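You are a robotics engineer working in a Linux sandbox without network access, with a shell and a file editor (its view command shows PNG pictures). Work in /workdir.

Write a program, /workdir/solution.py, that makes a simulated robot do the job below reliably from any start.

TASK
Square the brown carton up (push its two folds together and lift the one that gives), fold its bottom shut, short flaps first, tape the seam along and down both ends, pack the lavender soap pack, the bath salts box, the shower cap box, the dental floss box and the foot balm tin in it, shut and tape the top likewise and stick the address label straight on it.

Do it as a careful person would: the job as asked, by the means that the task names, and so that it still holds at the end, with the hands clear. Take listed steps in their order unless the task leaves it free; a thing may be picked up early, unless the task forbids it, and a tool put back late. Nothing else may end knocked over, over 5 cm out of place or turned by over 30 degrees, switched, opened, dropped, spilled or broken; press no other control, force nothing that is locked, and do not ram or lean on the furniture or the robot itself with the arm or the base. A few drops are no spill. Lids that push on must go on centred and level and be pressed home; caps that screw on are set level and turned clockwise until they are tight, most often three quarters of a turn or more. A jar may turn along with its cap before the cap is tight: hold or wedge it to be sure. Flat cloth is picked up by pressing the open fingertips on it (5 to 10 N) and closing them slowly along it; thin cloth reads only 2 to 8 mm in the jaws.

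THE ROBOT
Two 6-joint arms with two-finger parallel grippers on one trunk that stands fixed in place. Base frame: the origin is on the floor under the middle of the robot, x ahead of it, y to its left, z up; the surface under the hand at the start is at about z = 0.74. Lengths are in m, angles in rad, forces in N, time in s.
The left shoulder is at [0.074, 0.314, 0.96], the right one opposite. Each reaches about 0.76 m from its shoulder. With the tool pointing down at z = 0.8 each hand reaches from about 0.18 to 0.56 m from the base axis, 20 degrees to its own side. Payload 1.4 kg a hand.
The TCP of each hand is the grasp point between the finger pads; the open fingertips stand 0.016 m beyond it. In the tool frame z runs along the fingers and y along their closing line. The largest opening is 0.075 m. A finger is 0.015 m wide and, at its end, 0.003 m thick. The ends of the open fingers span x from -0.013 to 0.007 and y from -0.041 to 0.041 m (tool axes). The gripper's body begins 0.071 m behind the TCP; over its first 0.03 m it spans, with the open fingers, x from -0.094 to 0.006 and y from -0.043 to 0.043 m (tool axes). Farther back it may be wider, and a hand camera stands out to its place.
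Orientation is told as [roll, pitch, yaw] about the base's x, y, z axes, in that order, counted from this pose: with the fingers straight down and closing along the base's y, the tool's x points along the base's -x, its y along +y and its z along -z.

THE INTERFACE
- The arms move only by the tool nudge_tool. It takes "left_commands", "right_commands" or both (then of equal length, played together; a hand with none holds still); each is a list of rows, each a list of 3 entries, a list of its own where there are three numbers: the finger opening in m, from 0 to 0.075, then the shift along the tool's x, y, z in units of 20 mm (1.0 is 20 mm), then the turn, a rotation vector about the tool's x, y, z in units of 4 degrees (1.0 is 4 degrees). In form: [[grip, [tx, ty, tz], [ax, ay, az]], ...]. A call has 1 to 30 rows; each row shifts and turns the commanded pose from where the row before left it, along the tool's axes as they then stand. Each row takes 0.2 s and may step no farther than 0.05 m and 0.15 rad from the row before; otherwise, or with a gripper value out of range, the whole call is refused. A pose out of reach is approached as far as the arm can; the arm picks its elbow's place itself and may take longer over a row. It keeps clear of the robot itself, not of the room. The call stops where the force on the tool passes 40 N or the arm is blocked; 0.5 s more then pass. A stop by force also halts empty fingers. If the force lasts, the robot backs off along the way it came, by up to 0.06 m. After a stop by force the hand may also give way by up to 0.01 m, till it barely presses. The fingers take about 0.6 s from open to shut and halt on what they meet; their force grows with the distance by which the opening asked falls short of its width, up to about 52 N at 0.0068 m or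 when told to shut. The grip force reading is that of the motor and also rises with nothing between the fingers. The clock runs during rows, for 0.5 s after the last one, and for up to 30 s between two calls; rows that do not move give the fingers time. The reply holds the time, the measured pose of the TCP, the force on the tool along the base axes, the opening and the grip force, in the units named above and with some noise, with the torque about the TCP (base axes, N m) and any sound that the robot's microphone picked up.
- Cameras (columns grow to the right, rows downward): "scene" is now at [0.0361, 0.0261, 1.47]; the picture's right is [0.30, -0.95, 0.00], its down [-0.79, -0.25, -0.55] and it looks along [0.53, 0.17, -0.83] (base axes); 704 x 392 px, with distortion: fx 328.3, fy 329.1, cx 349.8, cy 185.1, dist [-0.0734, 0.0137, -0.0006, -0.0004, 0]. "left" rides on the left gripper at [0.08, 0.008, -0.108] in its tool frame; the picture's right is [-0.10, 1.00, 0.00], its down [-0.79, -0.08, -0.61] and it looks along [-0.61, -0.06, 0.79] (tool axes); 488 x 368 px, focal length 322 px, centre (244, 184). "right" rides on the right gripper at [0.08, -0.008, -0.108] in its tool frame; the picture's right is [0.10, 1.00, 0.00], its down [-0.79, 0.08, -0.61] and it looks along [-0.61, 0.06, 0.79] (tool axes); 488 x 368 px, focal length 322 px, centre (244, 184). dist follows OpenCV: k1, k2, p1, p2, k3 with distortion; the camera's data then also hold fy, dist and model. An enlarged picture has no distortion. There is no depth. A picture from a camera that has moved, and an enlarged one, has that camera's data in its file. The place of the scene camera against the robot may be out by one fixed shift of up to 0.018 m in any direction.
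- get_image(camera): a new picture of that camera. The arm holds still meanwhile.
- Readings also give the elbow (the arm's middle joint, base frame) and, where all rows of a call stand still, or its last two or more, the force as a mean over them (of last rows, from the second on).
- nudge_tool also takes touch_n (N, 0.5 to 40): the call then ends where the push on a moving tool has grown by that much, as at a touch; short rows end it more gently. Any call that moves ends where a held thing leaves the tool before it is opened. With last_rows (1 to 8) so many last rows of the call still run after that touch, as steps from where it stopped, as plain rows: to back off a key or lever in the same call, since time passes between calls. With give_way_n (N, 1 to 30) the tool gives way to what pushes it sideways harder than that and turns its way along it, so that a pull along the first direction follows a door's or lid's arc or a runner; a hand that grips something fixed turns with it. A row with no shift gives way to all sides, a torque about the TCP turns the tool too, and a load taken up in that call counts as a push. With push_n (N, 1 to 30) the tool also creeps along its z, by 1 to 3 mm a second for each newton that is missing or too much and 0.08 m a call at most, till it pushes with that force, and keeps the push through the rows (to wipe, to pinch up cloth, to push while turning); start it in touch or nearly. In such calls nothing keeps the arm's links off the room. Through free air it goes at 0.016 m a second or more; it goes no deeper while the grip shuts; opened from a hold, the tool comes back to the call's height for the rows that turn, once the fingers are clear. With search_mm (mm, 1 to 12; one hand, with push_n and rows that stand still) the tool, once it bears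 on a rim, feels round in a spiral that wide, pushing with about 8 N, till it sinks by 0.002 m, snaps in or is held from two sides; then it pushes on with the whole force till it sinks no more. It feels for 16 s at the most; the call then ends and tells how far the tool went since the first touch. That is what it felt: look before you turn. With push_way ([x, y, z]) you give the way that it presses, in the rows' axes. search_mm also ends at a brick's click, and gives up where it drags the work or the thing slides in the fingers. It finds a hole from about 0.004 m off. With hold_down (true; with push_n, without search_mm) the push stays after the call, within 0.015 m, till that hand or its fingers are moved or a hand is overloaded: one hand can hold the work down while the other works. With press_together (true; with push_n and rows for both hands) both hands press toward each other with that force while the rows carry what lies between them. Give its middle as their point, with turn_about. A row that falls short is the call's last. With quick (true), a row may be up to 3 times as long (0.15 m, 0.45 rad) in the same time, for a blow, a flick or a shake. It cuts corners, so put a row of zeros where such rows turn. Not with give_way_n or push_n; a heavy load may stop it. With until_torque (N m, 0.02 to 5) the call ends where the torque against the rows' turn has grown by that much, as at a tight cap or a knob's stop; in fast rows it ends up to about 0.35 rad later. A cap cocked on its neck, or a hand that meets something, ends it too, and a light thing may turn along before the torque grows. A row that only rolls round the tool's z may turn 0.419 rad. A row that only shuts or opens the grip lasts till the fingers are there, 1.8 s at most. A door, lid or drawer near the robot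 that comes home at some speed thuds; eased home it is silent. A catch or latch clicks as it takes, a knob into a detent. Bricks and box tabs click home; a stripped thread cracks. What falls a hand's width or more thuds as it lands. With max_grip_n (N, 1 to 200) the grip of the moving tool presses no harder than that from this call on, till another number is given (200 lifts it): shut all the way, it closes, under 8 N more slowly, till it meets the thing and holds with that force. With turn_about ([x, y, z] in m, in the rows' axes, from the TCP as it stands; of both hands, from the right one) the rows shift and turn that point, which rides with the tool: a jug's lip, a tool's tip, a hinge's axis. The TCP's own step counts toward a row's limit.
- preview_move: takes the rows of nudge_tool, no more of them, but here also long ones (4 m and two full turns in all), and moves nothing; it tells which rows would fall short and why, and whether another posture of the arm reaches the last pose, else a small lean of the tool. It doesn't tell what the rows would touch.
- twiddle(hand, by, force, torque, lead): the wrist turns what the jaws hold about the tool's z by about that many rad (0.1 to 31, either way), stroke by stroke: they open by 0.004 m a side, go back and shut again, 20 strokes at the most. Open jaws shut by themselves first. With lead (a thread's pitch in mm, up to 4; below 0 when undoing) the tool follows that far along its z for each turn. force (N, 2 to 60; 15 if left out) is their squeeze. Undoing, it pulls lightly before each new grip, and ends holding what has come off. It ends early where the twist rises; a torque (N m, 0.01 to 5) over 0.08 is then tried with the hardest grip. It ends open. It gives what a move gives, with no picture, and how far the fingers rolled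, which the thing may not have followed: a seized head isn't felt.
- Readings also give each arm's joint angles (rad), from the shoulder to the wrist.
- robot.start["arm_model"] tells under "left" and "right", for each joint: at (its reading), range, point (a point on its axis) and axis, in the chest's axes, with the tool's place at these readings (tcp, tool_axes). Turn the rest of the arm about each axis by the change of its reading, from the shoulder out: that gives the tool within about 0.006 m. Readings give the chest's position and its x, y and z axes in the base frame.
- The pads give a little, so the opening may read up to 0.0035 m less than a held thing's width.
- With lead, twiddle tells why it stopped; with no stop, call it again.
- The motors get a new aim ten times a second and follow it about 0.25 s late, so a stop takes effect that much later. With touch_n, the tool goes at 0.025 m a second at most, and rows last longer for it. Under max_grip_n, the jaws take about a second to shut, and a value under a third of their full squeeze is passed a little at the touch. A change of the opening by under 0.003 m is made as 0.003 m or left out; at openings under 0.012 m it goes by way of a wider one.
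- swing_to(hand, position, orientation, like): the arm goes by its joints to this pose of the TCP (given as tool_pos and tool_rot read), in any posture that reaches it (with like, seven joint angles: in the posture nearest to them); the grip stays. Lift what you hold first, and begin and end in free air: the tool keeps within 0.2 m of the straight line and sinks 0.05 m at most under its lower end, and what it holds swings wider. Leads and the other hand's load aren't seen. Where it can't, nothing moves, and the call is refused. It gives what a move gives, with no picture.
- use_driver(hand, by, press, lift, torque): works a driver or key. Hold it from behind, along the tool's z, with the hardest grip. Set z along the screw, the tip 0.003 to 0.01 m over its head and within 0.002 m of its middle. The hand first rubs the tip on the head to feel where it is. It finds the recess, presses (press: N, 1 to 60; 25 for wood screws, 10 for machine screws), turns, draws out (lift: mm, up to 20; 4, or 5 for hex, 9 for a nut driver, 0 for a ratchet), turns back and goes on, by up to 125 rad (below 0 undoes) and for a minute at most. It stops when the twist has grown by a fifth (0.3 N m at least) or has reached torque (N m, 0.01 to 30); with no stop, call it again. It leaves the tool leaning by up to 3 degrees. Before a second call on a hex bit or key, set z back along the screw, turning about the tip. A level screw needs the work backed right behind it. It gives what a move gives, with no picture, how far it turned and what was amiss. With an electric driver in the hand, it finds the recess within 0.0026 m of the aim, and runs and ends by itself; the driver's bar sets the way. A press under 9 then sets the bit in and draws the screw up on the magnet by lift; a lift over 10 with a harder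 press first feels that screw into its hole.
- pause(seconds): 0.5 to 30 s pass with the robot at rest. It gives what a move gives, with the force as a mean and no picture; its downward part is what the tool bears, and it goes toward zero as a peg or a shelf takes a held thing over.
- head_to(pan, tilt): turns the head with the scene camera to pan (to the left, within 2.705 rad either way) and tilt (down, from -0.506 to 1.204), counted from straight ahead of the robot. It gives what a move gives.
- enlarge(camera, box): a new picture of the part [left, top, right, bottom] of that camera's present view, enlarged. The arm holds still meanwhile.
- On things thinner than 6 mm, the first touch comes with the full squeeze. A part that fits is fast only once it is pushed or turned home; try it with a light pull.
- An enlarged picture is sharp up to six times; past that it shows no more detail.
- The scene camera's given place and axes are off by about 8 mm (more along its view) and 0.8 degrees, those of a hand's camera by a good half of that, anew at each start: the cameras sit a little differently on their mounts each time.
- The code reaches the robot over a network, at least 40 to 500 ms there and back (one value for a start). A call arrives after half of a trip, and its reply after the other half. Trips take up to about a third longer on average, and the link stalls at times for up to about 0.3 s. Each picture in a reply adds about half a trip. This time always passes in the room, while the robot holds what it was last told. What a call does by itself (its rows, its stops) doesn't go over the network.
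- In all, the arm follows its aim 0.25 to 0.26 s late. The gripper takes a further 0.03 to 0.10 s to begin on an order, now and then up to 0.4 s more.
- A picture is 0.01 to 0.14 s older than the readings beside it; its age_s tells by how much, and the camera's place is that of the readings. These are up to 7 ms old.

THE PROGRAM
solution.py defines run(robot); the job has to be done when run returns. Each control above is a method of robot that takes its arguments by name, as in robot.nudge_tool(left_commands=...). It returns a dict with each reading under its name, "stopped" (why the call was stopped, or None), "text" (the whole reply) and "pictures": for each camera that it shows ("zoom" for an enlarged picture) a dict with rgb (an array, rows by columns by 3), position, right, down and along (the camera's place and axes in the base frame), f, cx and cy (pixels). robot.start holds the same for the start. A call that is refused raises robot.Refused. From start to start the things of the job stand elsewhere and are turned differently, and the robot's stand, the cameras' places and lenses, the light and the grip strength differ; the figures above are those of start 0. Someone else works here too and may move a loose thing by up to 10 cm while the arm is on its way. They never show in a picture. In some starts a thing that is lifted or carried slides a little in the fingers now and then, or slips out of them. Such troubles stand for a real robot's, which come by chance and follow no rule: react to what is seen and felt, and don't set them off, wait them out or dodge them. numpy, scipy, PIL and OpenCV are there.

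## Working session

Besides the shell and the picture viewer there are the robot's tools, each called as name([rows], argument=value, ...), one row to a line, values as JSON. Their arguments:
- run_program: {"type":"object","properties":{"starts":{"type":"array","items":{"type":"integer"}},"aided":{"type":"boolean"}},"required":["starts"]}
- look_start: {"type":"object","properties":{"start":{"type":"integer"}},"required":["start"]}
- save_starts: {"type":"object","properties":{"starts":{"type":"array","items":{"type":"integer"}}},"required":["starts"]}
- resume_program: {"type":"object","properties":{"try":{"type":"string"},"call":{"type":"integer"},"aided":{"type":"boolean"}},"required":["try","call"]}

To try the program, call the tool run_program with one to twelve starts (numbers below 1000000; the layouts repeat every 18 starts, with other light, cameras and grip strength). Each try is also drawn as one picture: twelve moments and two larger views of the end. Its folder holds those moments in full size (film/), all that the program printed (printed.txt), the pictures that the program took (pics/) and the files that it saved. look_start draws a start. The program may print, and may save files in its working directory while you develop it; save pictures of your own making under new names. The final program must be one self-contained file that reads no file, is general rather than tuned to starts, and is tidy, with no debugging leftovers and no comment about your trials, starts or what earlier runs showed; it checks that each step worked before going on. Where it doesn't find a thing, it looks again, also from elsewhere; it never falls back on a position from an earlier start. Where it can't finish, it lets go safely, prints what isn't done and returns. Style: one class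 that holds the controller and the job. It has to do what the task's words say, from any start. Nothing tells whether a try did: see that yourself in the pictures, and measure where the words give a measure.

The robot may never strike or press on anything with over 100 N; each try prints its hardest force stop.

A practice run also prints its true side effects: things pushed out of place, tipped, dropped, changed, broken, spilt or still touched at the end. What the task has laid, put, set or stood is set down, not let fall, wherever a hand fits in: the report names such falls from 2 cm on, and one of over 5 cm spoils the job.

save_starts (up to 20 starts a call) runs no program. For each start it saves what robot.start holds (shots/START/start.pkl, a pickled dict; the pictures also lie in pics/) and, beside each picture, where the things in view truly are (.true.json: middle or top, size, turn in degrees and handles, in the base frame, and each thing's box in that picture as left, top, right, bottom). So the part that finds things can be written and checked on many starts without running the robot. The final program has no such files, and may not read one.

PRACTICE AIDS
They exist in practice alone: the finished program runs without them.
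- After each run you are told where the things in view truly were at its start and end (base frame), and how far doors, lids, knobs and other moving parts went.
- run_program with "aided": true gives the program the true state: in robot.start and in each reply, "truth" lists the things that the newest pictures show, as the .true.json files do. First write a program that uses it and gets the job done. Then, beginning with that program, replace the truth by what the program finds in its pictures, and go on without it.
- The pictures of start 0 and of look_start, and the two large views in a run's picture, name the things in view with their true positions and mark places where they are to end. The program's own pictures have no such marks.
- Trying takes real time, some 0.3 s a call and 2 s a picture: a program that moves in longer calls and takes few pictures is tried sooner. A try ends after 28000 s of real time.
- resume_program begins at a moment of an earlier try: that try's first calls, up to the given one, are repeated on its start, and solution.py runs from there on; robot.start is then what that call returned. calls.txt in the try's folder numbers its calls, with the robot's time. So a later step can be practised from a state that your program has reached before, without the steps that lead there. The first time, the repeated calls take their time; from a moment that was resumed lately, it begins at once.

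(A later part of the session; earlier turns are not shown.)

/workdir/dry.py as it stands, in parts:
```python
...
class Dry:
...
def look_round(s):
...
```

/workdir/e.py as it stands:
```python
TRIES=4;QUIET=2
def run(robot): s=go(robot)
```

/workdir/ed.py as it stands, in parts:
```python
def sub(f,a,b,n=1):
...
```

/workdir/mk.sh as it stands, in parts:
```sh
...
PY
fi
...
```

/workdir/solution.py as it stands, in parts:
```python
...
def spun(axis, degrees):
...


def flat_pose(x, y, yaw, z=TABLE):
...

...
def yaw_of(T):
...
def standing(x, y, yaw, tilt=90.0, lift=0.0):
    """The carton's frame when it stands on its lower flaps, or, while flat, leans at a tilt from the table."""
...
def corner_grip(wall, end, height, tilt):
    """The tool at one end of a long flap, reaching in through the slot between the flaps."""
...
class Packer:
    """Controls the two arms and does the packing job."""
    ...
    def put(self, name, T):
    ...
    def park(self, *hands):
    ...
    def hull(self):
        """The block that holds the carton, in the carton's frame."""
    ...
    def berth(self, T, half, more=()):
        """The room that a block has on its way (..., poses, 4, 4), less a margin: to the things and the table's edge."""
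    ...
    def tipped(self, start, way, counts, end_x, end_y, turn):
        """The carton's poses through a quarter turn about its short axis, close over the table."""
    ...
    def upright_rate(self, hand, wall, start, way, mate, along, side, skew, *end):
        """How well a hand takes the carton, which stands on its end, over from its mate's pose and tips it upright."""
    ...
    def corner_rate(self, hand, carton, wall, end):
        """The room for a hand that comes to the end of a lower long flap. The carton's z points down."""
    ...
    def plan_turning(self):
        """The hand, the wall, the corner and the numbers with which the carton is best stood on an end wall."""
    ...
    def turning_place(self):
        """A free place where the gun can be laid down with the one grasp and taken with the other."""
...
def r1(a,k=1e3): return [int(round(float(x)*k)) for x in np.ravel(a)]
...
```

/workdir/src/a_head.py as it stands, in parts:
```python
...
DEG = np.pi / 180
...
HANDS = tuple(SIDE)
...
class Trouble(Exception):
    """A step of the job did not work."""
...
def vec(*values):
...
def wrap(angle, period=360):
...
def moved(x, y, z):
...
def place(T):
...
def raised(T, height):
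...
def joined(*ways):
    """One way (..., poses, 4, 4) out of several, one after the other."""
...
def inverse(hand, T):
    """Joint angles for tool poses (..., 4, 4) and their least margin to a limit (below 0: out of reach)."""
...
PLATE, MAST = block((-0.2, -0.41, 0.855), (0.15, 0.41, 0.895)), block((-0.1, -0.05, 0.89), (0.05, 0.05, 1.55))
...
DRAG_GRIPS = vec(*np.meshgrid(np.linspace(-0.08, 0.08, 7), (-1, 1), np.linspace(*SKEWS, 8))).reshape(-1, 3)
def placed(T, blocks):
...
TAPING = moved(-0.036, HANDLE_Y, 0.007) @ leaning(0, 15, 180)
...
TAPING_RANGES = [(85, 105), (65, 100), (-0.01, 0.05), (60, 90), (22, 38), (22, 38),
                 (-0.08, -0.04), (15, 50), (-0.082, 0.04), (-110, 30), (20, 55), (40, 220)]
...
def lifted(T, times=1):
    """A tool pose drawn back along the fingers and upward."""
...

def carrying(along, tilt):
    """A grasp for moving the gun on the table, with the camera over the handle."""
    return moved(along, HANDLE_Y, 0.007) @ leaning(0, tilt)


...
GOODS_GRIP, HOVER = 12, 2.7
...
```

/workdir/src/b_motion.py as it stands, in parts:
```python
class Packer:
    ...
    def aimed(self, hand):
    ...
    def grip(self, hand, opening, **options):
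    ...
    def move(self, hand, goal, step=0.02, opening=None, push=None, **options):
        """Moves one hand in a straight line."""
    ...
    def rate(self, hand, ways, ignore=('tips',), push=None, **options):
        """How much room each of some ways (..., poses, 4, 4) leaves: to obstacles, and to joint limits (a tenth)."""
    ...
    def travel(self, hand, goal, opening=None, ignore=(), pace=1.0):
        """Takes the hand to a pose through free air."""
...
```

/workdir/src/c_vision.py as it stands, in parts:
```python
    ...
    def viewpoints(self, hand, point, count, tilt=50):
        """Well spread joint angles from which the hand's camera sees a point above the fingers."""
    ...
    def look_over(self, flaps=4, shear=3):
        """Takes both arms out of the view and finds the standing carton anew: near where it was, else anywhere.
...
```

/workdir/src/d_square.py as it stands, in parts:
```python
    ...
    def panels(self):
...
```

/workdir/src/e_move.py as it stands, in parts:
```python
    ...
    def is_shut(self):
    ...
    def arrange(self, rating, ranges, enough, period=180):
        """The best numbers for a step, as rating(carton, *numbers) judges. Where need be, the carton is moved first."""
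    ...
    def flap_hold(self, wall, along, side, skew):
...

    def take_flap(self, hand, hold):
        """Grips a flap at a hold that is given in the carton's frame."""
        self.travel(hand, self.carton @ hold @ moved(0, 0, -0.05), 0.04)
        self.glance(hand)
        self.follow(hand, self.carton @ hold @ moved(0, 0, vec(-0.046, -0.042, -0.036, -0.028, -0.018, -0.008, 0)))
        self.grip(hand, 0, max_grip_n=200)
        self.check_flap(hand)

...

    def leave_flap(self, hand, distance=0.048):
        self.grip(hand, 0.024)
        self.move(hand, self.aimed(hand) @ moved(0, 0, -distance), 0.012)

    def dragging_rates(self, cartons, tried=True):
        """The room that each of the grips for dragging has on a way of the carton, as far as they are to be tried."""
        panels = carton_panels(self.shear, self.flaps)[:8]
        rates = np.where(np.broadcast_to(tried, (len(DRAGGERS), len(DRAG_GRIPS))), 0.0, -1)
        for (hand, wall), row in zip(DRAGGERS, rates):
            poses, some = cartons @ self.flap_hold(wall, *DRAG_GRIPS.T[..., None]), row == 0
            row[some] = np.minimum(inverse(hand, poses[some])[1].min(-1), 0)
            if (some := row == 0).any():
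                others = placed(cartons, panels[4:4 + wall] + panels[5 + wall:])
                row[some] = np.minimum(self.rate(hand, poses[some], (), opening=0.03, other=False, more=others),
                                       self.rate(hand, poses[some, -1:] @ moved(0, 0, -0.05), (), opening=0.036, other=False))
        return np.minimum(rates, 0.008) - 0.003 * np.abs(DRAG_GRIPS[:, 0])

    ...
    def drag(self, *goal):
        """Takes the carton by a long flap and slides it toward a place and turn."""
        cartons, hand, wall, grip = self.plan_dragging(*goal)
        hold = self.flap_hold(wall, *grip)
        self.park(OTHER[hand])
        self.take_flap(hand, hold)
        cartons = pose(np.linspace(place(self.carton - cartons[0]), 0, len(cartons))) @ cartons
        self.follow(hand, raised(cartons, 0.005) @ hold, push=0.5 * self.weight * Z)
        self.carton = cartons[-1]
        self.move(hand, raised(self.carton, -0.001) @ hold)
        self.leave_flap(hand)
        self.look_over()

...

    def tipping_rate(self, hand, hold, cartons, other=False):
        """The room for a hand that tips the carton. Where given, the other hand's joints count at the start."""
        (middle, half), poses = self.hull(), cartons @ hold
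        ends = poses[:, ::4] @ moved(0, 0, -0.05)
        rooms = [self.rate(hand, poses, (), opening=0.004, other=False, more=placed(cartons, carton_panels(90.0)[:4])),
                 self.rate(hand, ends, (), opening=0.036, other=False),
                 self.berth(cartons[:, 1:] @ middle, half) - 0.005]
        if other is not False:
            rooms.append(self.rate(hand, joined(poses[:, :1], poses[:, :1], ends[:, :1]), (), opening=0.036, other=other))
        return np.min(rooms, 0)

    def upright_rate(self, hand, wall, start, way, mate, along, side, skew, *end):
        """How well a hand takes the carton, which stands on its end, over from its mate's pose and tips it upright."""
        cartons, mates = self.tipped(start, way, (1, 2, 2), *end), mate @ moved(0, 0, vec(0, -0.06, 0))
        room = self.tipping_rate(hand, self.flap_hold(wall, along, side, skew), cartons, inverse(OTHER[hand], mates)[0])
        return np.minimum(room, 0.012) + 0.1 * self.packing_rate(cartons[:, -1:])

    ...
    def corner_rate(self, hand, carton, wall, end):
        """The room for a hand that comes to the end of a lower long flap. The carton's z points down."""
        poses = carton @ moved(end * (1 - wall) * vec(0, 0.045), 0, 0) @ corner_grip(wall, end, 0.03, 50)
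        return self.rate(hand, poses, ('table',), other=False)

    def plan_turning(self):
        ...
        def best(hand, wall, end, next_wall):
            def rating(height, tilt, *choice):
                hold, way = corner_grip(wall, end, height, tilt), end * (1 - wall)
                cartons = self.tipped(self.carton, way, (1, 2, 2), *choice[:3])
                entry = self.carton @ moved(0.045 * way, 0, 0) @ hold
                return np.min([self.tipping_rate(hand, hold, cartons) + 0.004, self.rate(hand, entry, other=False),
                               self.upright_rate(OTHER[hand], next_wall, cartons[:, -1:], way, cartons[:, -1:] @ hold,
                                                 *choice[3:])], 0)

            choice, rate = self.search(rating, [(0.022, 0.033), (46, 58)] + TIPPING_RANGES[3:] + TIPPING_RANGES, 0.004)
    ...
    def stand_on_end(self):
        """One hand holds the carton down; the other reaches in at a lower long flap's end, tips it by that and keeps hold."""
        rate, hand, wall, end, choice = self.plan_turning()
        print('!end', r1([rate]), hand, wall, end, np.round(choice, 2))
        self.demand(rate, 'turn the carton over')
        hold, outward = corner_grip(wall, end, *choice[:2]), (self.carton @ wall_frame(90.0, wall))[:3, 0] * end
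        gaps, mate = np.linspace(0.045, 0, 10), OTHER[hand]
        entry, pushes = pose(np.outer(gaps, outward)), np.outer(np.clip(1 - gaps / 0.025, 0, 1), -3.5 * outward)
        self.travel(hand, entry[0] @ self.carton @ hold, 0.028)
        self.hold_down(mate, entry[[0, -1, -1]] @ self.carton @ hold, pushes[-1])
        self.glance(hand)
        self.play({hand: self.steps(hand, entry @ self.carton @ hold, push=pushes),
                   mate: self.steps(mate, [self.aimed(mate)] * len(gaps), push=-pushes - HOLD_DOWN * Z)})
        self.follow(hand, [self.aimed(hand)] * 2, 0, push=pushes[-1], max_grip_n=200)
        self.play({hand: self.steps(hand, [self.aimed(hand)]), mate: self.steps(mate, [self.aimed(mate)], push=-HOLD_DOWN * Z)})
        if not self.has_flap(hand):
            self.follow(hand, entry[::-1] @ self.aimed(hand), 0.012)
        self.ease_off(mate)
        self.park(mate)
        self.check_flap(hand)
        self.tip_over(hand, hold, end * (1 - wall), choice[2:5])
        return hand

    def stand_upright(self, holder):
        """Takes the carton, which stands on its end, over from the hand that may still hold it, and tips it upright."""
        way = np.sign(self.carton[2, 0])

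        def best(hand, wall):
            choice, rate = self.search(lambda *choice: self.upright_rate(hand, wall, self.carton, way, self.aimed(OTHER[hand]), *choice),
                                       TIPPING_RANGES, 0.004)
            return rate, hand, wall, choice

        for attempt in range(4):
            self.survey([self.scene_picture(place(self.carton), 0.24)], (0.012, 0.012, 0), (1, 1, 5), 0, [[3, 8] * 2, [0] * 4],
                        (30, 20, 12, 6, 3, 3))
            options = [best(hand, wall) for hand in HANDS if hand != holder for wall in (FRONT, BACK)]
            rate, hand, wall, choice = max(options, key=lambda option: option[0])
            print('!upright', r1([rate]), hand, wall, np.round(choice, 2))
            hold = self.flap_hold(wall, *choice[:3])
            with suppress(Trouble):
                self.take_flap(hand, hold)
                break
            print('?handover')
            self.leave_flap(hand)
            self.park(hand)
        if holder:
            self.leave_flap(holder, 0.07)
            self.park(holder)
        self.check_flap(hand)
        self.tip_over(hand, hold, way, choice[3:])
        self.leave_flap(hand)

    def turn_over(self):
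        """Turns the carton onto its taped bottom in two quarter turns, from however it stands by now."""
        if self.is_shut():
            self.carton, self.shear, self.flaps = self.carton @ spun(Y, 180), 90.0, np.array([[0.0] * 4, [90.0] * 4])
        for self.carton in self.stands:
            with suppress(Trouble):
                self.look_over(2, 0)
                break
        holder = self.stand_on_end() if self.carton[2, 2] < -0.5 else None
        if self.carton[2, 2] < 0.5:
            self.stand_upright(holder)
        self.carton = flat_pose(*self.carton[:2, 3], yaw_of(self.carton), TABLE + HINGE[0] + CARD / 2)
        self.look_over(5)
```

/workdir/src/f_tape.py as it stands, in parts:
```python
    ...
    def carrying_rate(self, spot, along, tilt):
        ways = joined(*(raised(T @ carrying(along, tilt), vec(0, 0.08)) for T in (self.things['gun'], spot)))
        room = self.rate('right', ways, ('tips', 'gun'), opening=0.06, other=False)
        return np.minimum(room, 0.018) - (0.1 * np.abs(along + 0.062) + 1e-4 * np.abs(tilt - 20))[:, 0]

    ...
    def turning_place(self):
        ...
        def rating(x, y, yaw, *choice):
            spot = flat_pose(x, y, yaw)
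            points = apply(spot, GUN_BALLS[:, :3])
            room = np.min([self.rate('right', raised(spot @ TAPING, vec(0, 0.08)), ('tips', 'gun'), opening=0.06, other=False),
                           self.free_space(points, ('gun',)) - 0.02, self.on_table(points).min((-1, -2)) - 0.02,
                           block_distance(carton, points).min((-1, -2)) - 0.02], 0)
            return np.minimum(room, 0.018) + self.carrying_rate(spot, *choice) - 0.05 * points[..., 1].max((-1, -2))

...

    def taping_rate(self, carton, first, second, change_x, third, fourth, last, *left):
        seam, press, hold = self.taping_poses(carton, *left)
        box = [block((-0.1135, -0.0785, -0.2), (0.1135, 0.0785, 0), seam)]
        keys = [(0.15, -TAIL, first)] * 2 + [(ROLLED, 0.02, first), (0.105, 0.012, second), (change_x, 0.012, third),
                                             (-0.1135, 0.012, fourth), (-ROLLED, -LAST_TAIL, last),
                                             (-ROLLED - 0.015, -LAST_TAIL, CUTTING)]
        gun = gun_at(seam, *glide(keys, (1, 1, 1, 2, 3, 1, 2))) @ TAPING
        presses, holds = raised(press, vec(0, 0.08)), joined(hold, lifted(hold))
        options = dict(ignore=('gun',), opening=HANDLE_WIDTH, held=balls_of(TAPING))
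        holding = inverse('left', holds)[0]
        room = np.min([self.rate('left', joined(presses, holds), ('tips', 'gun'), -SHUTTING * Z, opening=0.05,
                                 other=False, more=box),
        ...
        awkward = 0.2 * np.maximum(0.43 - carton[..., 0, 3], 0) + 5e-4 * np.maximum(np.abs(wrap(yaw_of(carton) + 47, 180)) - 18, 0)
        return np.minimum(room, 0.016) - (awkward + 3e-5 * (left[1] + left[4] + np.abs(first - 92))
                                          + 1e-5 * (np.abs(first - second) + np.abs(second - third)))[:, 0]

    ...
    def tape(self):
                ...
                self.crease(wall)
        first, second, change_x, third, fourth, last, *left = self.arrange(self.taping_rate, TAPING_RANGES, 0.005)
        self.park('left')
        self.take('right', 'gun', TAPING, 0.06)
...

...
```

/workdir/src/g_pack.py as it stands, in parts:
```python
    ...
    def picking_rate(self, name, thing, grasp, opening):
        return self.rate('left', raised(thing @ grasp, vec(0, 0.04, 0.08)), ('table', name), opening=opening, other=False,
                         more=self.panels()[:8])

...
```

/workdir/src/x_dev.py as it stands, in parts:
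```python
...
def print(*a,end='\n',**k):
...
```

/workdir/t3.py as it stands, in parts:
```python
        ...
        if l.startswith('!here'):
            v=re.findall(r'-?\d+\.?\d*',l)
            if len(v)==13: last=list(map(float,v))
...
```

```bash
cd /workdir; sed -n 337,376p src/a_head.py; cat ed.py; grep -n "def viewpoints" -A75 src/c_vision.py
```

```text
def glide(keys, counts):
    """Values that go straight from each key (a list of numbers) to the next, in so many steps."""
    keys = [vec(*key) for key in keys]
    keys = [key[None] if key.ndim == 1 else key for key in keys]
    keys = np.broadcast_arrays(*keys)
    parts = [a + (b - a) * np.arange(1, n + 1)[:, None] / n for a, b, n in zip(keys, keys[1:], counts) if n]
    return np.moveaxis(np.concatenate(parts, -2), -1, 0)


def rest_after(peak):
    """The angle that a flap keeps after it was bent to a peak."""
    return 0.68 * peak - 9.5


def flap_grip(along, depth, side, skew):
    """The tool in a flap's frame, with the fingertips so deep over its edge. side's sign puts the camera."""
    return moved(along, 0, FLAP - depth) @ leaning(90 + 90 * np.sign(side), skew)


# How far the hand may lean along a flap before its body meets the flap's edge.
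SKEWS = (-26, 63)
# The grips by which the carton can be dragged: a hand, a long wall, and the place, side and skew on its flap.
DRAGGERS = [(hand, wall) for hand in HANDS for wall in (FRONT, BACK)]
DRAG_GRIPS = vec(*np.meshgrid(np.linspace(-0.08, 0.08, 7), (-1, 1), np.linspace(*SKEWS, 8))).reshape(-1, 3)


def placed(T, blocks):
    return [(T @ B, half) for B, half in blocks]


# Tape gun, lying on its side: x along the handle toward the head, z up from the table.
ROLL, ROLL_RADIUS = vec(0.036, 0.008, 0.031), 0.054
ROLLER, ROLLER_RADIUS = vec(0.1415, -0.0505, 0.031), 0.012
HANDLE_Y, HANDLE_WIDTH = -0.0178, 0.022
GUN_BLOCKS = [block((-.1535, -.029, 0), (-.03, -.007, .047)), block((-.018, -.046, 0), (.09, .062, .058)),
              block((.09, -.0625, 0), (.1535, -.015, .058))]
GUN_BALLS = np.array([(x, HANDLE_Y, .029, .02) for x in (-.138, -.11, -.08, -.05)]
                     + [(.036 + .04 * np.cos(a), .008 + .04 * np.sin(a), z, .018)
def sub(f,a,b,n=1):
    f='/workdir/src/'+f;s=open(f).read();assert s.count(a)>=1,(f,a);open(f,'w').write(s.replace(a,b) if n==0 else s.replace(a,b,n))
def cut(f,a,b,new):
    f='/workdir/src/'+f;s=open(f).read();i=s.index(a);j=s.index(b,i) if b else len(s);open(f,'w').write(s[:i]+new+s[j:])
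146:    def viewpoints(self, hand, point, count, tilt=50):
147-        """Well spread joint angles from which the hand's camera sees a point above the fingers."""
148-        draw = self.random.uniform((-130, 0, 0, 0.34), (130, tilt, 360, 0.44), (600, 4)).T
149-        q, margin = inverse(hand, self.looking(hand, point, *draw))
150-        q = q[margin > 0.15]
151-        q = q[self.clearance(hand, q, more=self.panels()) > 0.05]
152-        chosen = [self.aim[hand]]
153-        while len(chosen) <= min(count, len(q)):
154-            chosen.append(q[np.linalg.norm((q[:, None] - chosen) * vec(2, 2, 2, 1, 1, 0.6), axis=2).min(1).argmax()])
155-        return sorted(chosen[1:], key=lambda one: one[5])
156-
157-    def rough_errors(self, pictures, spread):
158-        """The further joint errors with which the carton's outline best parts card from the rest in a hand's pictures."""
159-        hand, panels, views = pictures[0]['hand'], self.panels(), []
160-        for picture in pictures:
161-            numbers, points, normals, _ = outline(picture, panels, 0.008)
162-            points = np.array([apply(panels[number][0], point) for number, point in zip(numbers, points)]).reshape(-1, 3)
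163-            views.append((picture, np.where(picture['clear'] > 0, picture['card'], np.nan), points, normals))
164-
165-        def rating(*errors):
166-            errors, total = np.hstack(errors), 0
167-            for picture, card, points, normals in views:
168-                camera = self.camera_of(picture, {hand: self.errors[hand] + np.pad(errors, ((0, 0), (0, 6)))})
169-                pixels = project({**picture, 'pose': camera}, points)
170-                steps = [sample(card, pixels - gap * normals, np.nan) - sample(card, pixels + gap * normals, np.nan)
171-                         for gap in (3, 8, 20)]
172-                total += np.nansum(steps, (0, 2)) / (np.isfinite(steps).sum((0, 2)) + 30)
173-            return total - 0.015 * ((errors / spread) ** 2).sum(1)
174-
175-        return self.search(rating, np.outer(spread, (-3, 3)))[0]
176-
177-    def calibrate(self):
178-        """Finds the errors of the joints and of the cameras from pictures of the flat carton. Tells whether they agree."""
179-        middle, panels = place(self.carton), carton_panels(FLAT)
180-        pictures = [self.scene_picture(middle, 0.24)]
181-        for hand in HANDS:
182-            for q in self.viewpoints(hand, middle, 6):
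183-                self.travel(hand, forward(hand, q))
184-                pictures.append(self.hand_picture(hand))
185-            self.park(hand)
186-        pictures.append(self.scene_picture(middle, 0.24))
187-
188-        def errors(x):
189-            return {'scene': x[3:9], 'left': x[9:21], 'right': x[21:33]}
190-
191-        def model(x):
192-            return placed(lying(*x[:3]), panels)
193-
194-        guess = np.r_[middle[:2], yaw_of(self.carton), np.zeros(30)]
195-        first = np.concatenate([guess[:3], self.errors['scene']] + [
196-            self.errors[hand] + np.r_[self.rough_errors([p for p in pictures if p['hand'] == hand], ARM_ERRORS[:6]), np.zeros(6)]
197-            for hand in HANDS])
198-        x, shares = self.fit_outline(pictures, model, guess, np.r_[0.03, 0.03, 3, [0.008] * 6, ARM_ERRORS, ARM_ERRORS],
199-                                     (24, 16, 10, 6, 4, 3), lambda p, x: self.camera_of(p, errors(x)), first)
200-        print('!cal', r1(shares, 100), r1(x[:2]), round(x[2], 1), r1(x[3:]))
201-        for hand in HANDS:
202-            self.aim[hand] = self.aim[hand] + errors(x)[hand][:6] - self.errors[hand][:6]
203-        self.carton, self.errors = lying(*x[:3]), errors(x)
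204-        self.overview['pose'] = self.camera_of(self.overview)
205-        agreeing = [picture['hand'] for picture, share in zip(pictures, shares) if share > 0.6]
206-        return agreeing.count(None) == 2 and min(map(agreeing.count, HANDS)) >= 3
207-
208-    def park(self, *hands):
209-        for hand in hands:
210-            rest = moved(0.25, 0.42 * SIDE[hand], 1.0) @ leaning(25 * SIDE[hand], 5)
211-            if np.linalg.norm(place(self.aimed(hand)) - place(rest)) > 0.02:
212-                self.travel(hand, rest)
213-                self.synchronise(hand)
214-
215-    def look_over(self, flaps=4, shear=3):
216-        """Takes both arms out of the view and finds the standing carton anew: near where it was, else anywhere.
217-
218-        Its flaps and its shear may have changed by about so many degrees, and shut flaps may have sprung open.
219-        """
220-        def survey(spread):
221-            return self.survey([picture], (0.012, 0.012, 0), (0, 0, 5), shear, spread * (self.flaps < 75) * [[1], [0]],
```

```bash
cd /workdir; grep -n "take_flap\|leave_flap\|tipping_rate" src/*.py | grep -v "^src/e_move"; cat > /tmp/p.py <<'E'
from ed import *
sub('a_head.py','''# How far the hand may lean along''','''def off_flap(skew, distance=0.05):
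    """The shift that takes a tool, which leans along a flap, straight off its edge."""
    return moved(-distance * np.sin(skew * DEG), 0, -distance * np.cos(skew * DEG))


# How far the hand may lean along''')
f='e_move.py'
sub(f,'''    def take_flap(self, hand, hold):''','''    def take_flap(self, hand, hold, skew):''')
sub(f,"self.travel(hand, self.carton @ hold @ moved(0, 0, -0.05), 0.04)","self.travel(hand, self.carton @ hold @ off_flap(skew), 0.04)")
sub(f,"self.carton @ hold @ moved(0, 0, vec(-0.046, -0.042, -0.036, -0.028, -0.018, -0.008, 0)))","self.carton @ hold @ off_flap(skew, vec(0.047, 0.043, 0.037, 0.029, 0.019, 0.008, 0)))")
sub(f,'''    def leave_flap(self, hand, distance=0.048):
        self.grip(hand, 0.024)
        self.move(hand, self.aimed(hand) @ moved(0, 0, -distance), 0.012)''','''    def leave_flap(self, hand, *way):
        self.grip(hand, 0.024)
        self.move(hand, self.aimed(hand) @ off_flap(*way), 0.012)''')
sub(f,'''                others = placed(cartons, panels[4:4 + wall] + panels[5 + wall:])
                row[some] = np.minimum(self.rate(hand, poses[some], (), opening=0.03, other=False, more=others),
                                       self.rate(hand, poses[some, -1:] @ moved(0, 0, -0.05), (), opening=0.036, other=False))''','''                others, off = panels[4:4 + wall] + panels[5 + wall:], off_flap(DRAG_GRIPS[some, 2:], vec(0.02, 0.05))
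                row[some] = np.minimum(self.rate(hand, poses[some], (), opening=0.03, other=False, more=placed(cartons, others)),
                                       self.rate(hand, poses[some, -1:] @ off, (), opening=0.04, other=False,
                                                 more=placed(cartons[-1], others)))''')
sub(f,'''        self.take_flap(hand, hold)
        cartons =''','''        self.take_flap(hand, hold, grip[2])
        cartons =''')
sub(f,'''        self.leave_flap(hand)
        self.look_over()''','''        self.leave_flap(hand, grip[2])
        self.look_over()''')
sub(f,"def tipping_rate(self, hand, hold, cartons, other=False):","def tipping_rate(self, hand, hold, cartons, skew=0, other=False):")
sub(f,"ends = poses[:, ::4] @ moved(0, 0, -0.05)","ends = poses[:, ::4] @ off_flap(skew)")
sub(f,"self.flap_hold(wall, along, side, skew), cartons, inverse(","self.flap_hold(wall, along, side, skew), cartons, skew, inverse(")
sub(f,'''                self.take_flap(hand, hold)
                break
            print('?handover')
            self.leave_flap(hand)''','''                self.take_flap(hand, hold, choice[2])
                break
            print('?handover')
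            self.leave_flap(hand, choice[2])''')
sub(f,"self.leave_flap(holder, 0.07)","self.leave_flap(holder, 0, 0.07)")
sub(f,'''choice[3:])
        self.leave_flap(hand)''','''choice[3:])
        self.leave_flap(hand, choice[2])''')
sub(f,"return self.rate(hand, poses, ('table',), other=False)","return self.rate(hand, poses, ('table',), other=False, more=[(PLATE[0], PLATE[1] + 0.006)])")
sub(f,"self.rate(hand, entry, other=False),","self.rate(hand, entry, other=False, more=[(PLATE[0], PLATE[1] + 0.006)]),")
sub(f,"np.clip(1 - gaps / 0.025, 0, 1), -3.5 * outward)","np.clip(1 - gaps / 0.025, 0, 1), -(3.5 + self.failures % 3) * outward)")
sub('g_pack.py','''        return self.rate('left', raised(thing @ grasp, vec(0, 0.04, 0.08)), ('table', name), opening=opening, other=False,
                         more=self.panels()[:8])''','''        return self.rate('left', around(thing @ grasp), ('table', name), opening=opening, other=False, more=self.panels()[:8])''')
sub('f_tape.py',"ways = joined(*(raised(T @ carrying(along, tilt), vec(0, 0.08)) for T in (self.things['gun'], spot)))","ways = joined(*(around(T @ carrying(along, tilt)) for T in (self.things['gun'], spot)))")
sub('f_tape.py',"self.rate('right', raised(spot @ TAPING, vec(0, 0.08)), ('tips', 'gun')","self.rate('right', around(spot @ TAPING), ('tips', 'gun')")
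sub('a_head.py','''def carrying(along, tilt):''','''def around(grasp):
    """The poses from which a hand comes to a grasp, and to which it lifts what it has taken."""
    return joined(lifted(grasp, HOVER), raised(grasp, vec(0, 0.04, 0.08)))


def carrying(along, tilt):''')
sub('c_vision.py','''        for hand in HANDS:
            for q in self.viewpoints(hand, middle, 6):''','''        for hand in HANDS:
            views = self.viewpoints(hand, middle, 6)
            if len(views) < 3:
                raise Trouble(f'the {hand} hand has no view of the carton')
            for q in views:''')
E
python3 /tmp/p.py 2>&1 || (cd /workdir; PYTHONPATH=. python3 /tmp/p.py); ./mk.sh e.py; cat dryall.sh; grep -n "def look_round" -A50 src/c_finding.py
```

```text
src/e_fold.py:84:        self.take_flap(hand, way(np.eye(4), *choice, 0.0))
src/e_fold.py:98:        self.leave_flap(hand)
#!/bin/bash
cd /workdir; cp solution.py /tmp/sol.py; echo ${@:-0 1 2 3 4 5 7 8 9 10 11 12 13 14 15 16 17} | tr ' ' '\n' | SOL=/tmp/sol.py xargs -P2 -n1 python3 dry.py -q > /tmp/dryall.txt 2>&1; sort -n -s /tmp/dryall.txt | cut -c1-330
149:    def look_round(self):
150-        """Finds the workplace, calibrates arms and cameras, and finds all the things of the job."""
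151-        self.park(*HANDS)
152-        for pan in (self.state['head pan, tilt'][0], 0, -0.8, 0.8):
153-            self.turn_head(pan)
154-            if self.find_room():
155-                break
156-        else:
157-            raise Trouble('the table is nowhere to be seen')
158-        x, y, _ = apply(self.table, (-0.08, -0.19, 0))
159-        self.turn_head(np.arctan2(y, x))
160-        self.room['unknown'] = [block((TABLE_FRONT, -1, 0), (1, TABLE_LEFT, 0.08), self.table)]
161-        for _ in range(3):
162-            self.find('carton')
163-            if self.calibrate():
164-                break
165-        else:
166-            raise Trouble('the cameras do not agree on where the carton is')
167-        self.find_room()
168-        pictures = [self.scene_picture(apply(self.table, (x, y, 0)), 0.27) for x, y in ((-0.15, 0.17), (0, -0.5))]
169-        for name in THINGS:
170-            T = self.locate(name, pictures[name not in GOODS])
171-            if T is not None:
172-                self.put(name, T)
173-            self.find(name) if T is None else self.dfound(name, pictures[name not in GOODS])
174-        del self.room['unknown']
175-
```

```bash
cd /workdir; grep -c "def off_flap" src/a_head.py; sed -n 55,99p src/e_fold.py
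```

```text
1
        self.play({hand: self.steps(hand, raised(at(hand, rest - 12)[1], vec(0.02, 0.04, 0.06))) for hand in HANDS})
        self.flaps[UPPER, 1::2] = rest
        self.look_over(6)
        if self.flaps[UPPER, 1::2].min() < 70:
            raise Trouble('the short flaps do not stay down')

    def crease(self, wall):
        """Grips a long flap near a corner and bends it in, pressing the carton onto the table."""
        def grip(end, side, lean):
            return flap_grip(np.sign(end) * 0.088, GRIP_DEPTH, side, np.sign(end * side) * lean)

        def way(carton, end, side, lean, angle, shares):
            rest = self.flaps[UPPER, wall]
            return carton @ flap_frame(self.shear, wall, rest + (angle - rest) * shares) @ grip(end, side, lean)

        def hand_rate(hand, carton, *choice):
            panels, poses = carton_panels(self.shear, self.flaps), way(carton, *choice, np.linspace(0, 1, 7))
            opposite, half = panels[6 - wall]
            near = placed(raised(carton, -0.004), panels[:4] + panels[5:8:2]) + [(carton @ opposite, half + 0.005)]
            room = np.minimum(self.rate(hand, poses, (), -8 * Z, opening=0.004, other=False, more=near),
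                              self.rate(hand, poses[:, :5:2] @ moved(0, 0, -0.048), (), opening=0.036, other=False))
            return np.minimum(room, 0.006) + 3e-4 * (choice[3][:, 0] - 80) - 1e-5 * np.abs(choice[2][:, 0] - 40)

        def rating(carton, *choice):
            return np.maximum(*(hand_rate(hand, carton, *choice) for hand in HANDS))

        choice = self.arrange(rating, [(-1, 1), (-1, 1), (0, 76), (72, 82)], 0.003, 360)
        hand = max(HANDS, key=lambda hand: hand_rate(hand, self.carton, *choice[:, None, None]))
        self.park(OTHER[hand])
        self.take_flap(hand, way(np.eye(4), *choice, 0.0))
        hinge = apply(inv(grip(*choice[:3])), (np.sign(choice[0]) * 0.088, 0, 0))
        axis = (self.carton @ wall_frame(self.shear, wall))[:3, 0]

        def pushes(presses, torques):
            return np.array([np.r_[-press * Z, hinge, -torque * axis] for press, torque in zip(presses, torques)])

        shares = np.linspace(0, 1, 16)
        self.follow(hand, way(self.carton, *choice, shares), push=pushes([8] * 16, np.minimum(2 * shares, 0.4)))
        self.robot.pause(seconds=6)
        self.check_flap(hand)
        self.rep('peak',0)
        self.flaps[UPPER, wall], easing = rest_after(choice[3]), np.linspace(0.7, 0, 8)
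        self.follow(hand, way(self.carton, *choice, np.linspace(1, 0, 8)), push=pushes(8 * easing, 0.4 * easing))
        self.leave_flap(hand)
        self.look_over(6)
```

```bash
cd /workdir; cat > /tmp/p.py <<'E'
from ed import *
sub('e_move.py',"def take_flap(self, hand, hold, skew):","def take_flap(self, hand, hold, skew=0):")
sub('e_move.py','''    def leave_flap(self, hand, *way):
        self.grip(hand, 0.024)
        self.move(hand, self.aimed(hand) @ off_flap(*way), 0.012)''','''    def leave_flap(self, hand, skew=0, distance=0.048):
        self.grip(hand, 0.024)
        self.move(hand, self.aimed(hand) @ off_flap(skew, distance), 0.012)''')
E
PYTHONPATH=. python3 /tmp/p.py; ./mk.sh e.py; time ./dryall.sh 2 10 15 17
```

```text
2 calls 449 cpu 103 drags 7 gaps 0 
10 calls 469 cpu 127 drags 11 gaps 0 
15 calls 168 cpu 68 drags 3 gaps 0 ? step 7 there is no room to turn the carton over turn_over:2031 stand_on_end:1975 demand:865 ? step 7 there is no room to turn the carton over turn_over:2031 stand_on_end:1975 demand:865 ? step 7 there is no room to turn the carton over turn_over:2031 stand_on_end:1975 demand:865 ? step 7 ther
17 calls 457 cpu 134 drags 8 gaps 9 
real	4m25.188s
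user	7m13.927s
sys	0m0.738s
```

```bash
cd /workdir; grep -n "^# \|!here\|!there\|!end\|!drag\|cmdgap\|?" /tmp/dry/15.txt | cut -c1-200 | head -50; grep -n "cmdgap\|!end" /tmp/dry/17.txt | cut -c1-200; cat dry.py | head -70
```

```text
2:# 0 finding the things t=0 cpu=0
4:# 1 laying the tape gun ready t=0 cpu=0
8:# 2 squaring the carton up t=0 cpu=1
13:# 3 folding the short flaps of the bottom t=0 cpu=3
14:!here [55.627 29.223 52.    12.   ] [-349]
15:!there [ 0.485 -0.037 88.414 57.636 19.994 54.477 22.351] [11]
16:!drag 1 [8] left 2 [ 0. -1. 63.] [485, -37, 88] [0]
17:!here [64.167 22.937 53.201 23.107] [12]
19:# 4 folding the front flap of the bottom t=0 cpu=10
20:!here [ 0.003  0.84  76.    82.   ] [-34]
21:!there [ 0.479 -0.047 98.611  0.836  0.487 72.869 79.895] [5]
22:!drag 1 [8] left 2 [ 0.   -1.   12.14] [479, -47, 99] [0]
23:!here [ 0.587  0.611 72.386 79.903] [6]
25:# 5 folding the back flap of the bottom t=0 cpu=18
26:!here [-0.668 -0.62  76.    80.436] [4]
28:# 6 taping the bottom t=0 cpu=19
29:!here [ 91.464  85.167  -0.001  73.032  24.613  27.811  -0.077  19.258   0.04  -16.831  43.272 186.77 ] [-78]
30:!there [  0.469  -0.057 148.864  93.412  69.883   0.04   77.736  36.833  36.468  -0.051  36.494  -0.045 -59.43   52.693 104.47 ] [12]
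31:!drag 1 [-1] right 0 [ 0.    1.   12.14] [469, -57, 149] [0]
32:!here [ 92.118  90.333   0.049  87.701  35.327  36.645  -0.051  25.637  -0.04  -56.227  50.815 100.617] [14]
34:# 7 turning the carton over t=0 cpu=35
35:!end [-13] right 0 -1 [  0.03  47.01   0.43  -0.28 -57.42  -0.01   0.82  11.1    0.4    0.08   6.45]
36:? step 7 there is no room to turn the carton over turn_over:2031 stand_on_end:1975 demand:865
37:!end [-13] right 0 -1 [  0.02  50.5    0.43  -0.28 -55.68  -0.01   0.22  12.87   0.54   0.08 120.  ]
38:? step 7 there is no room to turn the carton over turn_over:2031 stand_on_end:1975 demand:865
39:!end [-13] right 0 -1 [  0.02  51.77   0.43  -0.28 -55.82   0.06  -0.75  -9.41   0.45   0.07  -9.2 ]
40:? step 7 there is no room to turn the carton over turn_over:2031 stand_on_end:1975 demand:865
41:!end [-13] right 0 -1 [  0.02  47.83   0.43  -0.28 -57.97  -0.03   0.75  16.47   0.41   0.12  13.32]
42:? step 7 there is no room to turn the carton over turn_over:2031 stand_on_end:1975 demand:865
13:!cmdgap [401, 138, 5] travel 938
14:!cmdgap [381, 10, 51] square_up 1606
15:!cmdgap [28, 10, 51] travel 938
17:!cmdgap [16, 10, 51] join_in 1572
18:!cmdgap [30, 10, 51] grip 782
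44:!end [3] right 0 -1 [  0.03  47.61   0.32  -0.2  -66.53  -0.04  -0.31 -26.     0.4   -0.09 -61.9 ]
45:!cmdgap [174, 138, 6] travel 938
47:!cmdgap [92, 274, 6] travel 938
48:!cmdgap [90, 395, 6] press_on 1921
49:!cmdgap [79, 367, 6] press_on 1922
"dry run of solution.py on a perfect, contact-free robot: dry.py [-q] start..."
import glob,json,sys,pickle,numpy as np,runpy,os,io,contextlib,traceback
os.environ['OMP_NUM_THREADS']='1'
os.makedirs('/tmp/dry',exist_ok=True);os.chdir('/tmp/dry');g=runpy.run_path(os.environ.get('SOL','/workdir/solution.py'));globals().update({k:v for k,v in g.items() if not k.startswith('__')})
CORNER={0:(598,213),1:(560,60),2:(490,250),3:(608,225),4:(603,58),5:(552,113),6:(471,-239),7:(517,217),8:(602,103),9:(491,183),10:(551,44),11:(507,56),12:(559,145),13:(552,47),14:(542,47),15:(642,222),16:(543,74),17:(510,88)}
def truths(i):
    out={}
    for j in [i]+list(range(i%18,200,18)):
        for f in sorted(glob.glob(f'/workdir/shots/{j}/pics/*.true.json'),reverse=True):
            t=json.load(open(f));t=t if isinstance(t,list) else [v for v in t.values() if isinstance(v,list)][0]
            for x in t:
                if 'centre' in x: out.setdefault(x['name'],x)
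    return out
class Dry:
    class Refused(Exception): pass
    def __init__(s,i):
        s.i=i;s.start=pickle.load(open('/workdir/shots/%s/start.pkl'%(i if i<36 else i%18),'rb'));s.pics=s.start['pictures']
        s.T={h:pose(s.start[h+'_tool_pos'],Rotation.from_euler('xyz',s.start[h+'_tool_rot']).as_matrix()@DOWN) for h in HANDS}
        if 'STATE' in g:
            import base64;d=pickle.loads(base64.b64decode(STATE));s.T=dict(d['command'])
            for h in HANDS:s.start[h+'_grip_width']=d['opening'][h]
        s.n=0;s.start.update(s.rep())
    def rep(s):
        r={'stopped':None,'text':''}
        for h in HANDS: r[h+'_tool_pos']=list(s.T[h][:3,3]);r[h+'_tool_rot']=list(Rotation.from_matrix(s.T[h][:3,:3]@DOWN).as_euler('xyz'))
        return r
    def nudge_tool(s,**k):
        s.n+=1;r={}
        for h in HANDS:
            for gq,t,a in k.get(h+'_commands',[]): s.T[h]=s.T[h]@pose(np.array(t)*.02,from_rotvec(np.array(a)*4*DEG));r[h+'_grip_width']=max(gq,.069*(gq==.056),0 if any(f.name=='stick_label' for f in traceback.extract_stack()) else .003)
        return {**s.rep(),**r}
    def pause(s,**k): return s.rep()
    head_to=preview_move=swing_to=pause
def look_round(s):
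    i=s.robot.i;s.park(*HANDS);f=f'/workdir/lay/{i%18}.pkl'
    if os.path.exists(f):
        d=pickle.load(open(f,'rb'));s.table=d['table']
        for n,T in d['things'].items(): s.put(n,T)
    else:
        s.table=flat_pose(*vec(*CORNER[i%18])/1e3,-45*(i%18==6));T=truths(i)
        for n in [*THINGS,'carton']:
            t=T.get({'carton':'brown carton','gun':'blue tape gun','label':'address label'}.get(n,n))
            if t is None: F=s.table@{'label':moved(.12,-.37,0),'gun':moved(-.08,-.6,0),'carton':moved(-.1,-.25,0)@spun(Z,-90)}.get(n,moved(-.1,.3,0))
            else: F=flat_pose(*t['centre'][:2],t['yaw']);F=F@moved(.075,0,0) if n=='carton' else F@spun(Z,90) if n=='label' else F
            s.put(n,F)
    s.room['furniture']=placed(s.table,FURNITURE)
P=Packer;P.look_round=look_round;P.survey=lambda s,p,*a,**k:[1.0]*len(p);P.round_corner=lambda s,seam,c,w,i:c+.012*w+.006*i
P.rollrep=P.rep=P.dsave=P.hand_picture=P.scene_picture=P.dfound=P.dlog=lambda *a,**k:0
P.find=lambda s,n:s.things[n];P.still_there=P.holding=P.taped=P.labelled=P.lies_in_carton=P.carton_stays=lambda *a,**k:True
def lic(s,n):
    sp=next(r[n] for r in ROWS if n in r);s.packed[n],=placed(inv(s.carton)@floor_of(s.carton)@moved(sp,ROW,0),[box_of(GOODS[n])]);s.park(*HANDS);return True
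P.lies_in_carton=lic
def lo(s,*a,**k):
    s.park(*HANDS)
    if a==(5,) and not s.flaps[0].any(): s.flaps[0]=(0,4,0,9)
P.look_over=lo
P.where_held=lambda s,name,grasp:grasp
P.labelled=lambda s:label_place(s.carton,1,1)
P.find=lambda s,n:s.things[n]
P.glance=lambda s,h:0;P.read_flaps=lambda s,*a:[True]*4;P.flap_left_open=lambda s:False;P.dheld=lambda *a:0
P.find_flat=lambda s:s.park(*HANDS)
g["print"].__globals__["QUIET"]=0;g["print"].__globals__["open"]=lambda *a:io.StringIO()
args=[a for a in sys.argv[1:] if a[0]!='-'];quiet='-q' in sys.argv
for i in map(int,args):
    d=Dry(i);out=io.StringIO();t0=time.process_time();err=''
    try:
        with contextlib.redirect_stdout(out): g['run'](d)
    except Exception: err='\n'.join([f'{f.name}:{f.lineno} {f.line[:110]}' for f in traceback.extract_tb(sys.exc_info()[2])[-3:]]+[repr(sys.exc_info()[1])[:200]])
    L=out.getvalue().split('\n');open(f'/tmp/dry/{i}.txt','w').write('\n'.join(L)+err)
    print(i,'calls',d.n,'cpu',round(time.process_time()-t0),'drags',sum('!drag' in l for l in L),'gaps',sum('cmdgap' in l for l in L),*[l[:150] for l in L if l.startswith(('Not','?'))],err,flush=True)
```

```bash
cd /workdir; cat > /tmp/d1.py <<'E'
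import sys; sys.argv=['dry.py']
exec(open('/workdir/dry.py').read().split('args=[a for')[0])
d=Dry(15);s=Packer(d);s.look_round()
s.put('gun',s.turning_place()) if 0 else 0
print({k:r1(T[:2,3])+[round(yaw_of(T))] for k,T in s.things.items()})
import re
L=open('/tmp/dry/15.txt').read();print(re.findall('!park.*',L))
p=[float(x) for x in re.findall(r'-?\d+\.?\d*',re.findall('!park.*',L)[0])[:3]];s.put('gun',flat_pose(*p))
s.carton=standing(.469,-.057,148.864)@spun(Y,180);s.shear=90.;s.flaps=np.array([[0.]*4,[90.]*4])
hand,wall,end='right',0,-1
for ch in ([0.03,47.01,0.43,-0.28,-57.42,-0.01,0.82,11.1,0.4,0.08,6.45],):
    height,tilt,*choice=[np.array([[c]]) for c in ch]
    hold, way = corner_grip(wall, end, height, tilt), end * (1 - wall)
    cartons = s.tipped(s.carton, way, (1, 2, 2), *choice[:3]);entry = s.carton @ moved(0.045 * way, 0, 0) @ hold
    print(s.tipping_rate(hand, hold, cartons),s.rate(hand, entry, other=False),s.corner_rate(hand,s.carton,wall,end))
    middle,half=s.hull();poses=cartons@hold
    print([r1(s.rate(hand,poses[:,k:k+1],(),opening=.004,other=False)) for k in range(5)],s.berth(cartons[:,1:]@middle,half),[r1(s.rate(hand,poses[:,k:k+1]@off_flap(0),(),opening=.036,other=False)) for k in (0,4)])
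    for w in (0,2):print(s.upright_rate('left', w, cartons[:, -1:], way, cartons[:, -1:] @ hold,*choice[3:]))
    print(r1(inverse(hand,poses)[0]),r1(inverse(hand,poses@off_flap(0))[1]))
for h in HANDS:
  for w in (0,2):
    for e in (-1,1):print(h,w,e,r1([s.corner_rate(h,s.carton,w,e)]))
E
SOL=/workdir/solution.py python3 /tmp/d1.py
```

```text
{'gun': [562, -378, 0], 'label': [768, -33, 31], 'lavender soap pack': [405, 323, 75], 'bath salts box': [492, 264, -71], 'shower cap box': [582, 262, -70], 'dental floss box': [609, 453, 93], 'foot balm tin': [516, 367, -170], 'carton': [489, -23, -107]}
['!park [   0.486   -0.431 -111.423   -0.062   17.447] [51]']
[-0.017] [0.0069] 0.02982322305440903
[[7], [16], [-17], [-5], [15]] [-0.012] [[37], [-12]]
[-0.0063]
[-0.0917]
[1084, 1263, 972, 966, 2390, -1488, 954, 1093, 753, 1376, 1991, -1376, 731, 1097, 347, 1705, 1605, -1366, 426, 880, 622, 1583, 1217, -1411, 58, 718, 1009, 1383, 821, -1525] [372, -253, -482, -443, -123]
left 0 -1 [-104]
left 0 1 [-435]
left 2 -1 [-456]
left 2 1 [-71]
right 0 -1 [30]
right 0 1 [-270]
right 2 -1 [-179]
right 2 1 [-21]
```

```bash
cd /workdir; cat > /tmp/d2.py <<'E'
import sys; A=sys.argv[1:]; sys.argv=['dry.py']
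exec(open('/workdir/dry.py').read().split('args=[a for')[0])
d=Dry(15);s=Packer(d);s.look_round();s.put('gun',flat_pose(.486,-.431,-111))
s.shear=90.;s.flaps=np.array([[0.]*4,[90.]*4])
for x in map(float,A):
  for y in (-.12,-.06,0,.05):
    row=[]
    for yaw in (-70,-60,-50,-40,-30):
        s.carton=standing(x,y,yaw)@spun(Y,180);r=s.plan_turning();row.append('%4d %s%d%+d'%(r[0]*1e3,r[1][0],r[2],r[3]))
    print(x,'%5.2f'%y,*row,flush=True)
E
time (for x in .44 .49; do SOL=/workdir/solution.py python3 /tmp/d2.py $x > /tmp/d2_$x.txt & done; wait); cat /tmp/d2_*.txt; grep -h "^!end\|^!there.* .* .* .* .* .* .* .* .* .* .* .* " runs/102*/log.txt runs/102*/*/log.txt 2>/dev/null | cut -c1-100 | head -40
```

```text
0.44 -0.12 -1000 l0+0    6 r0+1    0 r0+1  -20 r2-1  -25 r2-1
0.44 -0.06  -32 r0-1 -1000 l0+0    0 r0+1 -1000 l0+0  -27 r2-1
0.44  0.00  -34 r0-1  -36 r0-1 -1000 l0+0 -1000 l0+0 -1000 l0+0
0.44  0.05  -34 r0-1  -39 r0-1 -1000 l0+0 -1000 l0+0 -1000 l0+0
0.49 -0.12 -1000 l0+0    6 r0+1    6 r0+1    6 r0+1    1 r0+1
0.49 -0.06 -1000 l0+0 -1000 l0+0    6 r0+1    6 r0+1    1 r0+1
0.49  0.00  -40 r0-1 -1000 l0+0 -1000 l0+0    6 r0+1    1 r0+1
0.49  0.05  -42 r0-1 -1000 l0+0 -1000 l0+0 -1000 l0+0    1 r0+1
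!there [ 0.355 -0.129 75.783 63.115 23.949 52.    23.823] [11]
!there [ 0.353 -0.126 76.788 54.54  23.233 52.    17.541] [11]
!there [  0.481  -0.098 109.088  -0.411  -0.302  73.831  80.93 ] [5]
!there [  0.433  -0.151 151.061  95.484  65.538   0.047  79.7    34.911  33.562  -0.054  48.019  -0.
!end [6] right 0 -1 [  0.03  49.08   0.39  -0.21 -64.62  -0.05  -0.44 -24.96   0.39  -0.11 -72.61]
!end [6] right 0 -1 [  0.03  49.03   0.34  -0.21 -83.2   -0.05   0.49  53.9    0.39  -0.1  -48.46]
!end [6] right 0 -1 [  0.03  48.84   0.32  -0.18 -82.52  -0.08   0.84  57.57   0.4   -0.1  -61.14]
!there [   0.352   -0.146 -145.015    0.029] [8]
!there [   0.352   -0.144 -146.35     0.586] [7]
!there [   0.352   -0.145 -147.507    0.851] [9]
!there [   0.351   -0.151 -102.04    61.738   20.569   52.      21.767] [11]
!there [   0.393   -0.094 -112.677    0.559    0.782   71.724   79.62 ] [5]
!there [  0.431  -0.102 -87.55   -0.385   0.6    45.206  79.823] [5]
!there [  0.468  -0.072 -29.099  89.996  88.205   0.018  81.602  32.248  35.912  -0.043  44.596  -0.
!there [  0.363  -0.107 -98.839  56.491  17.538  53.7    23.974] [11]
!there [  0.354  -0.118 -88.997  -0.756  -0.837  73.172  80.938] [6]
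!there [   0.482   -0.091 -173.004   -0.57    -0.73    72.265   80.901] [4]
!there [  0.442  -0.191 147.34   91.196  80.294   0.05   77.953  30.467  37.962  -0.074  41.666  -0.
!end [6] right 0 -1 [  0.03  49.06   0.37  -0.26 -69.49  -0.05  -0.34 -23.81   0.38  -0.04 -29.18]
!there [   0.35    -0.112 -143.687    0.702] [9]
!there [  0.36   -0.107 -96.479  52.874  22.801  54.612  19.842] [12]
!there [  0.466  -0.11  -29.707  92.179  68.115   0.024  86.819  35.966  37.619  -0.064  33.899  -0.
!there [   0.381   -0.115 -101.691   52.      24.225   53.024   17.248] [11]
!there [  0.373  -0.127 -94.065  -0.594  -0.945  74.686  80.915] [6]
!there [   0.492   -0.026 -108.409   -0.934   -0.719   76.      80.721] [5]
!there [  0.464  -0.126 -31.722  93.477  94.176   0.048  85.904  35.805  36.249  -0.057  38.402  -0.
!end [6] right 0 -1 [  0.03  49.06   0.41  -0.26 -65.51  -0.04   0.67   6.77   0.45   0.03 116.16]
!there [   0.422   -0.075 -134.699    0.448] [8]
!there [   0.424   -0.075 -133.995    0.385] [9]
!there [  0.418  -0.069 -95.622  59.607  19.932  55.534  19.573] [12]
!there [   0.436   -0.073 -114.437    0.277    1.      76.      80.386] [5]
!there [  0.443  -0.05  -85.01   -0.996   0.497  44.234  79.343] [5]
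!there [  0.45   -0.143 -45.328  93.895  82.345   0.04   82.732  33.135  37.425  -0.054  29.748  -0.
!there [ 0.38  -0.127 78.682 52.    21.899 52.    22.291] [11]
!there [ 0.382 -0.116 88.032 -0.689 -0.489 76.    80.336] [5]
!there [  0.441  -0.207 144.875  88.022  66.574  -0.002  84.337  24.708  37.444  -0.076  43.516  -0.
!end [6] right 0 -1 [  0.03  49.06   0.38  -0.16 -59.87  -0.03  -0.57 -24.18   0.39  -0.1  -74.85]
!there [   0.377   -0.125 -141.567    0.574] [8]
!there [   0.383   -0.118 -141.405    0.351] [9]
!there [   0.385   -0.121 -100.028   57.02    20.809   52.      21.99 ] [12]
real	1m45.831s
user	3m17.907s
sys	0m0.125s
```

```bash
cd /workdir; cat > /tmp/p.py <<'E'
from ed import *
sub('e_move.py','''    def turn_over(self):
        """Turns the carton onto its taped bottom in two quarter turns, from however it stands by now."""
        if self.is_shut():
            self.carton, self.shear, self.flaps = self.carton @ spun(Y, 180), 90.0, np.array([[0.0] * 4, [90.0] * 4])
''','''    def change_ends(self):
        self.carton, self.shear, self.flaps = self.carton @ spun(Y, 180), 90.0, np.array([[0.0] * 4, [90.0] * 4])

    def can_turn(self):
        """Tells whether the carton could be turned over from where it stands, once its bottom is shut."""
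        present = self.carton, self.shear, self.flaps
        self.change_ends()
        rate = self.plan_turning()[0]
        print('!canturn', r1([rate]))
        self.carton, self.shear, self.flaps = present
        return rate > 0.001

    def turn_over(self):
        """Turns the carton onto its taped bottom in two quarter turns, from however it stands by now."""
        if self.is_shut():
            self.change_ends()
''')
sub('f_tape.py','''        first, second, change_x, third, fourth, last, *left = self.arrange(self.taping_rate, TAPING_RANGES, 0.005)
''','''        shunned = []
        while True:
            first, second, change_x, third, fourth, last, *left = self.arrange(partial(self.taping_rate, shunned), TAPING_RANGES, 0.005)
            if self.packed or len(shunned) > 2 or self.can_turn():
                break
            shunned.append(self.carton)
''')
sub('f_tape.py','def taping_rate(self, carton, first,','def taping_rate(self, shunned, carton, first,')
sub('f_tape.py','''        return np.minimum(room, 0.016) - (awkward''','''        for other in shunned:
            away = np.linalg.norm(place(carton - other), axis=-1) + 0.005 * np.abs(wrap(yaw_of(carton) - yaw_of(other), 180))
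            awkward = awkward + 0.2 * np.maximum(0.1 - away, 0)
        return np.minimum(room, 0.016) - (awkward''')
E
PYTHONPATH=. python3 /tmp/p.py; ./mk.sh e.py; time ./dryall.sh; grep -c canturn /tmp/dry/[0-9]*.txt | tr '\n' ' '
```

```text
Still running in the background as job /tmp/bash_jobs.1000/f61f44414ee4 (pid 19681).
```

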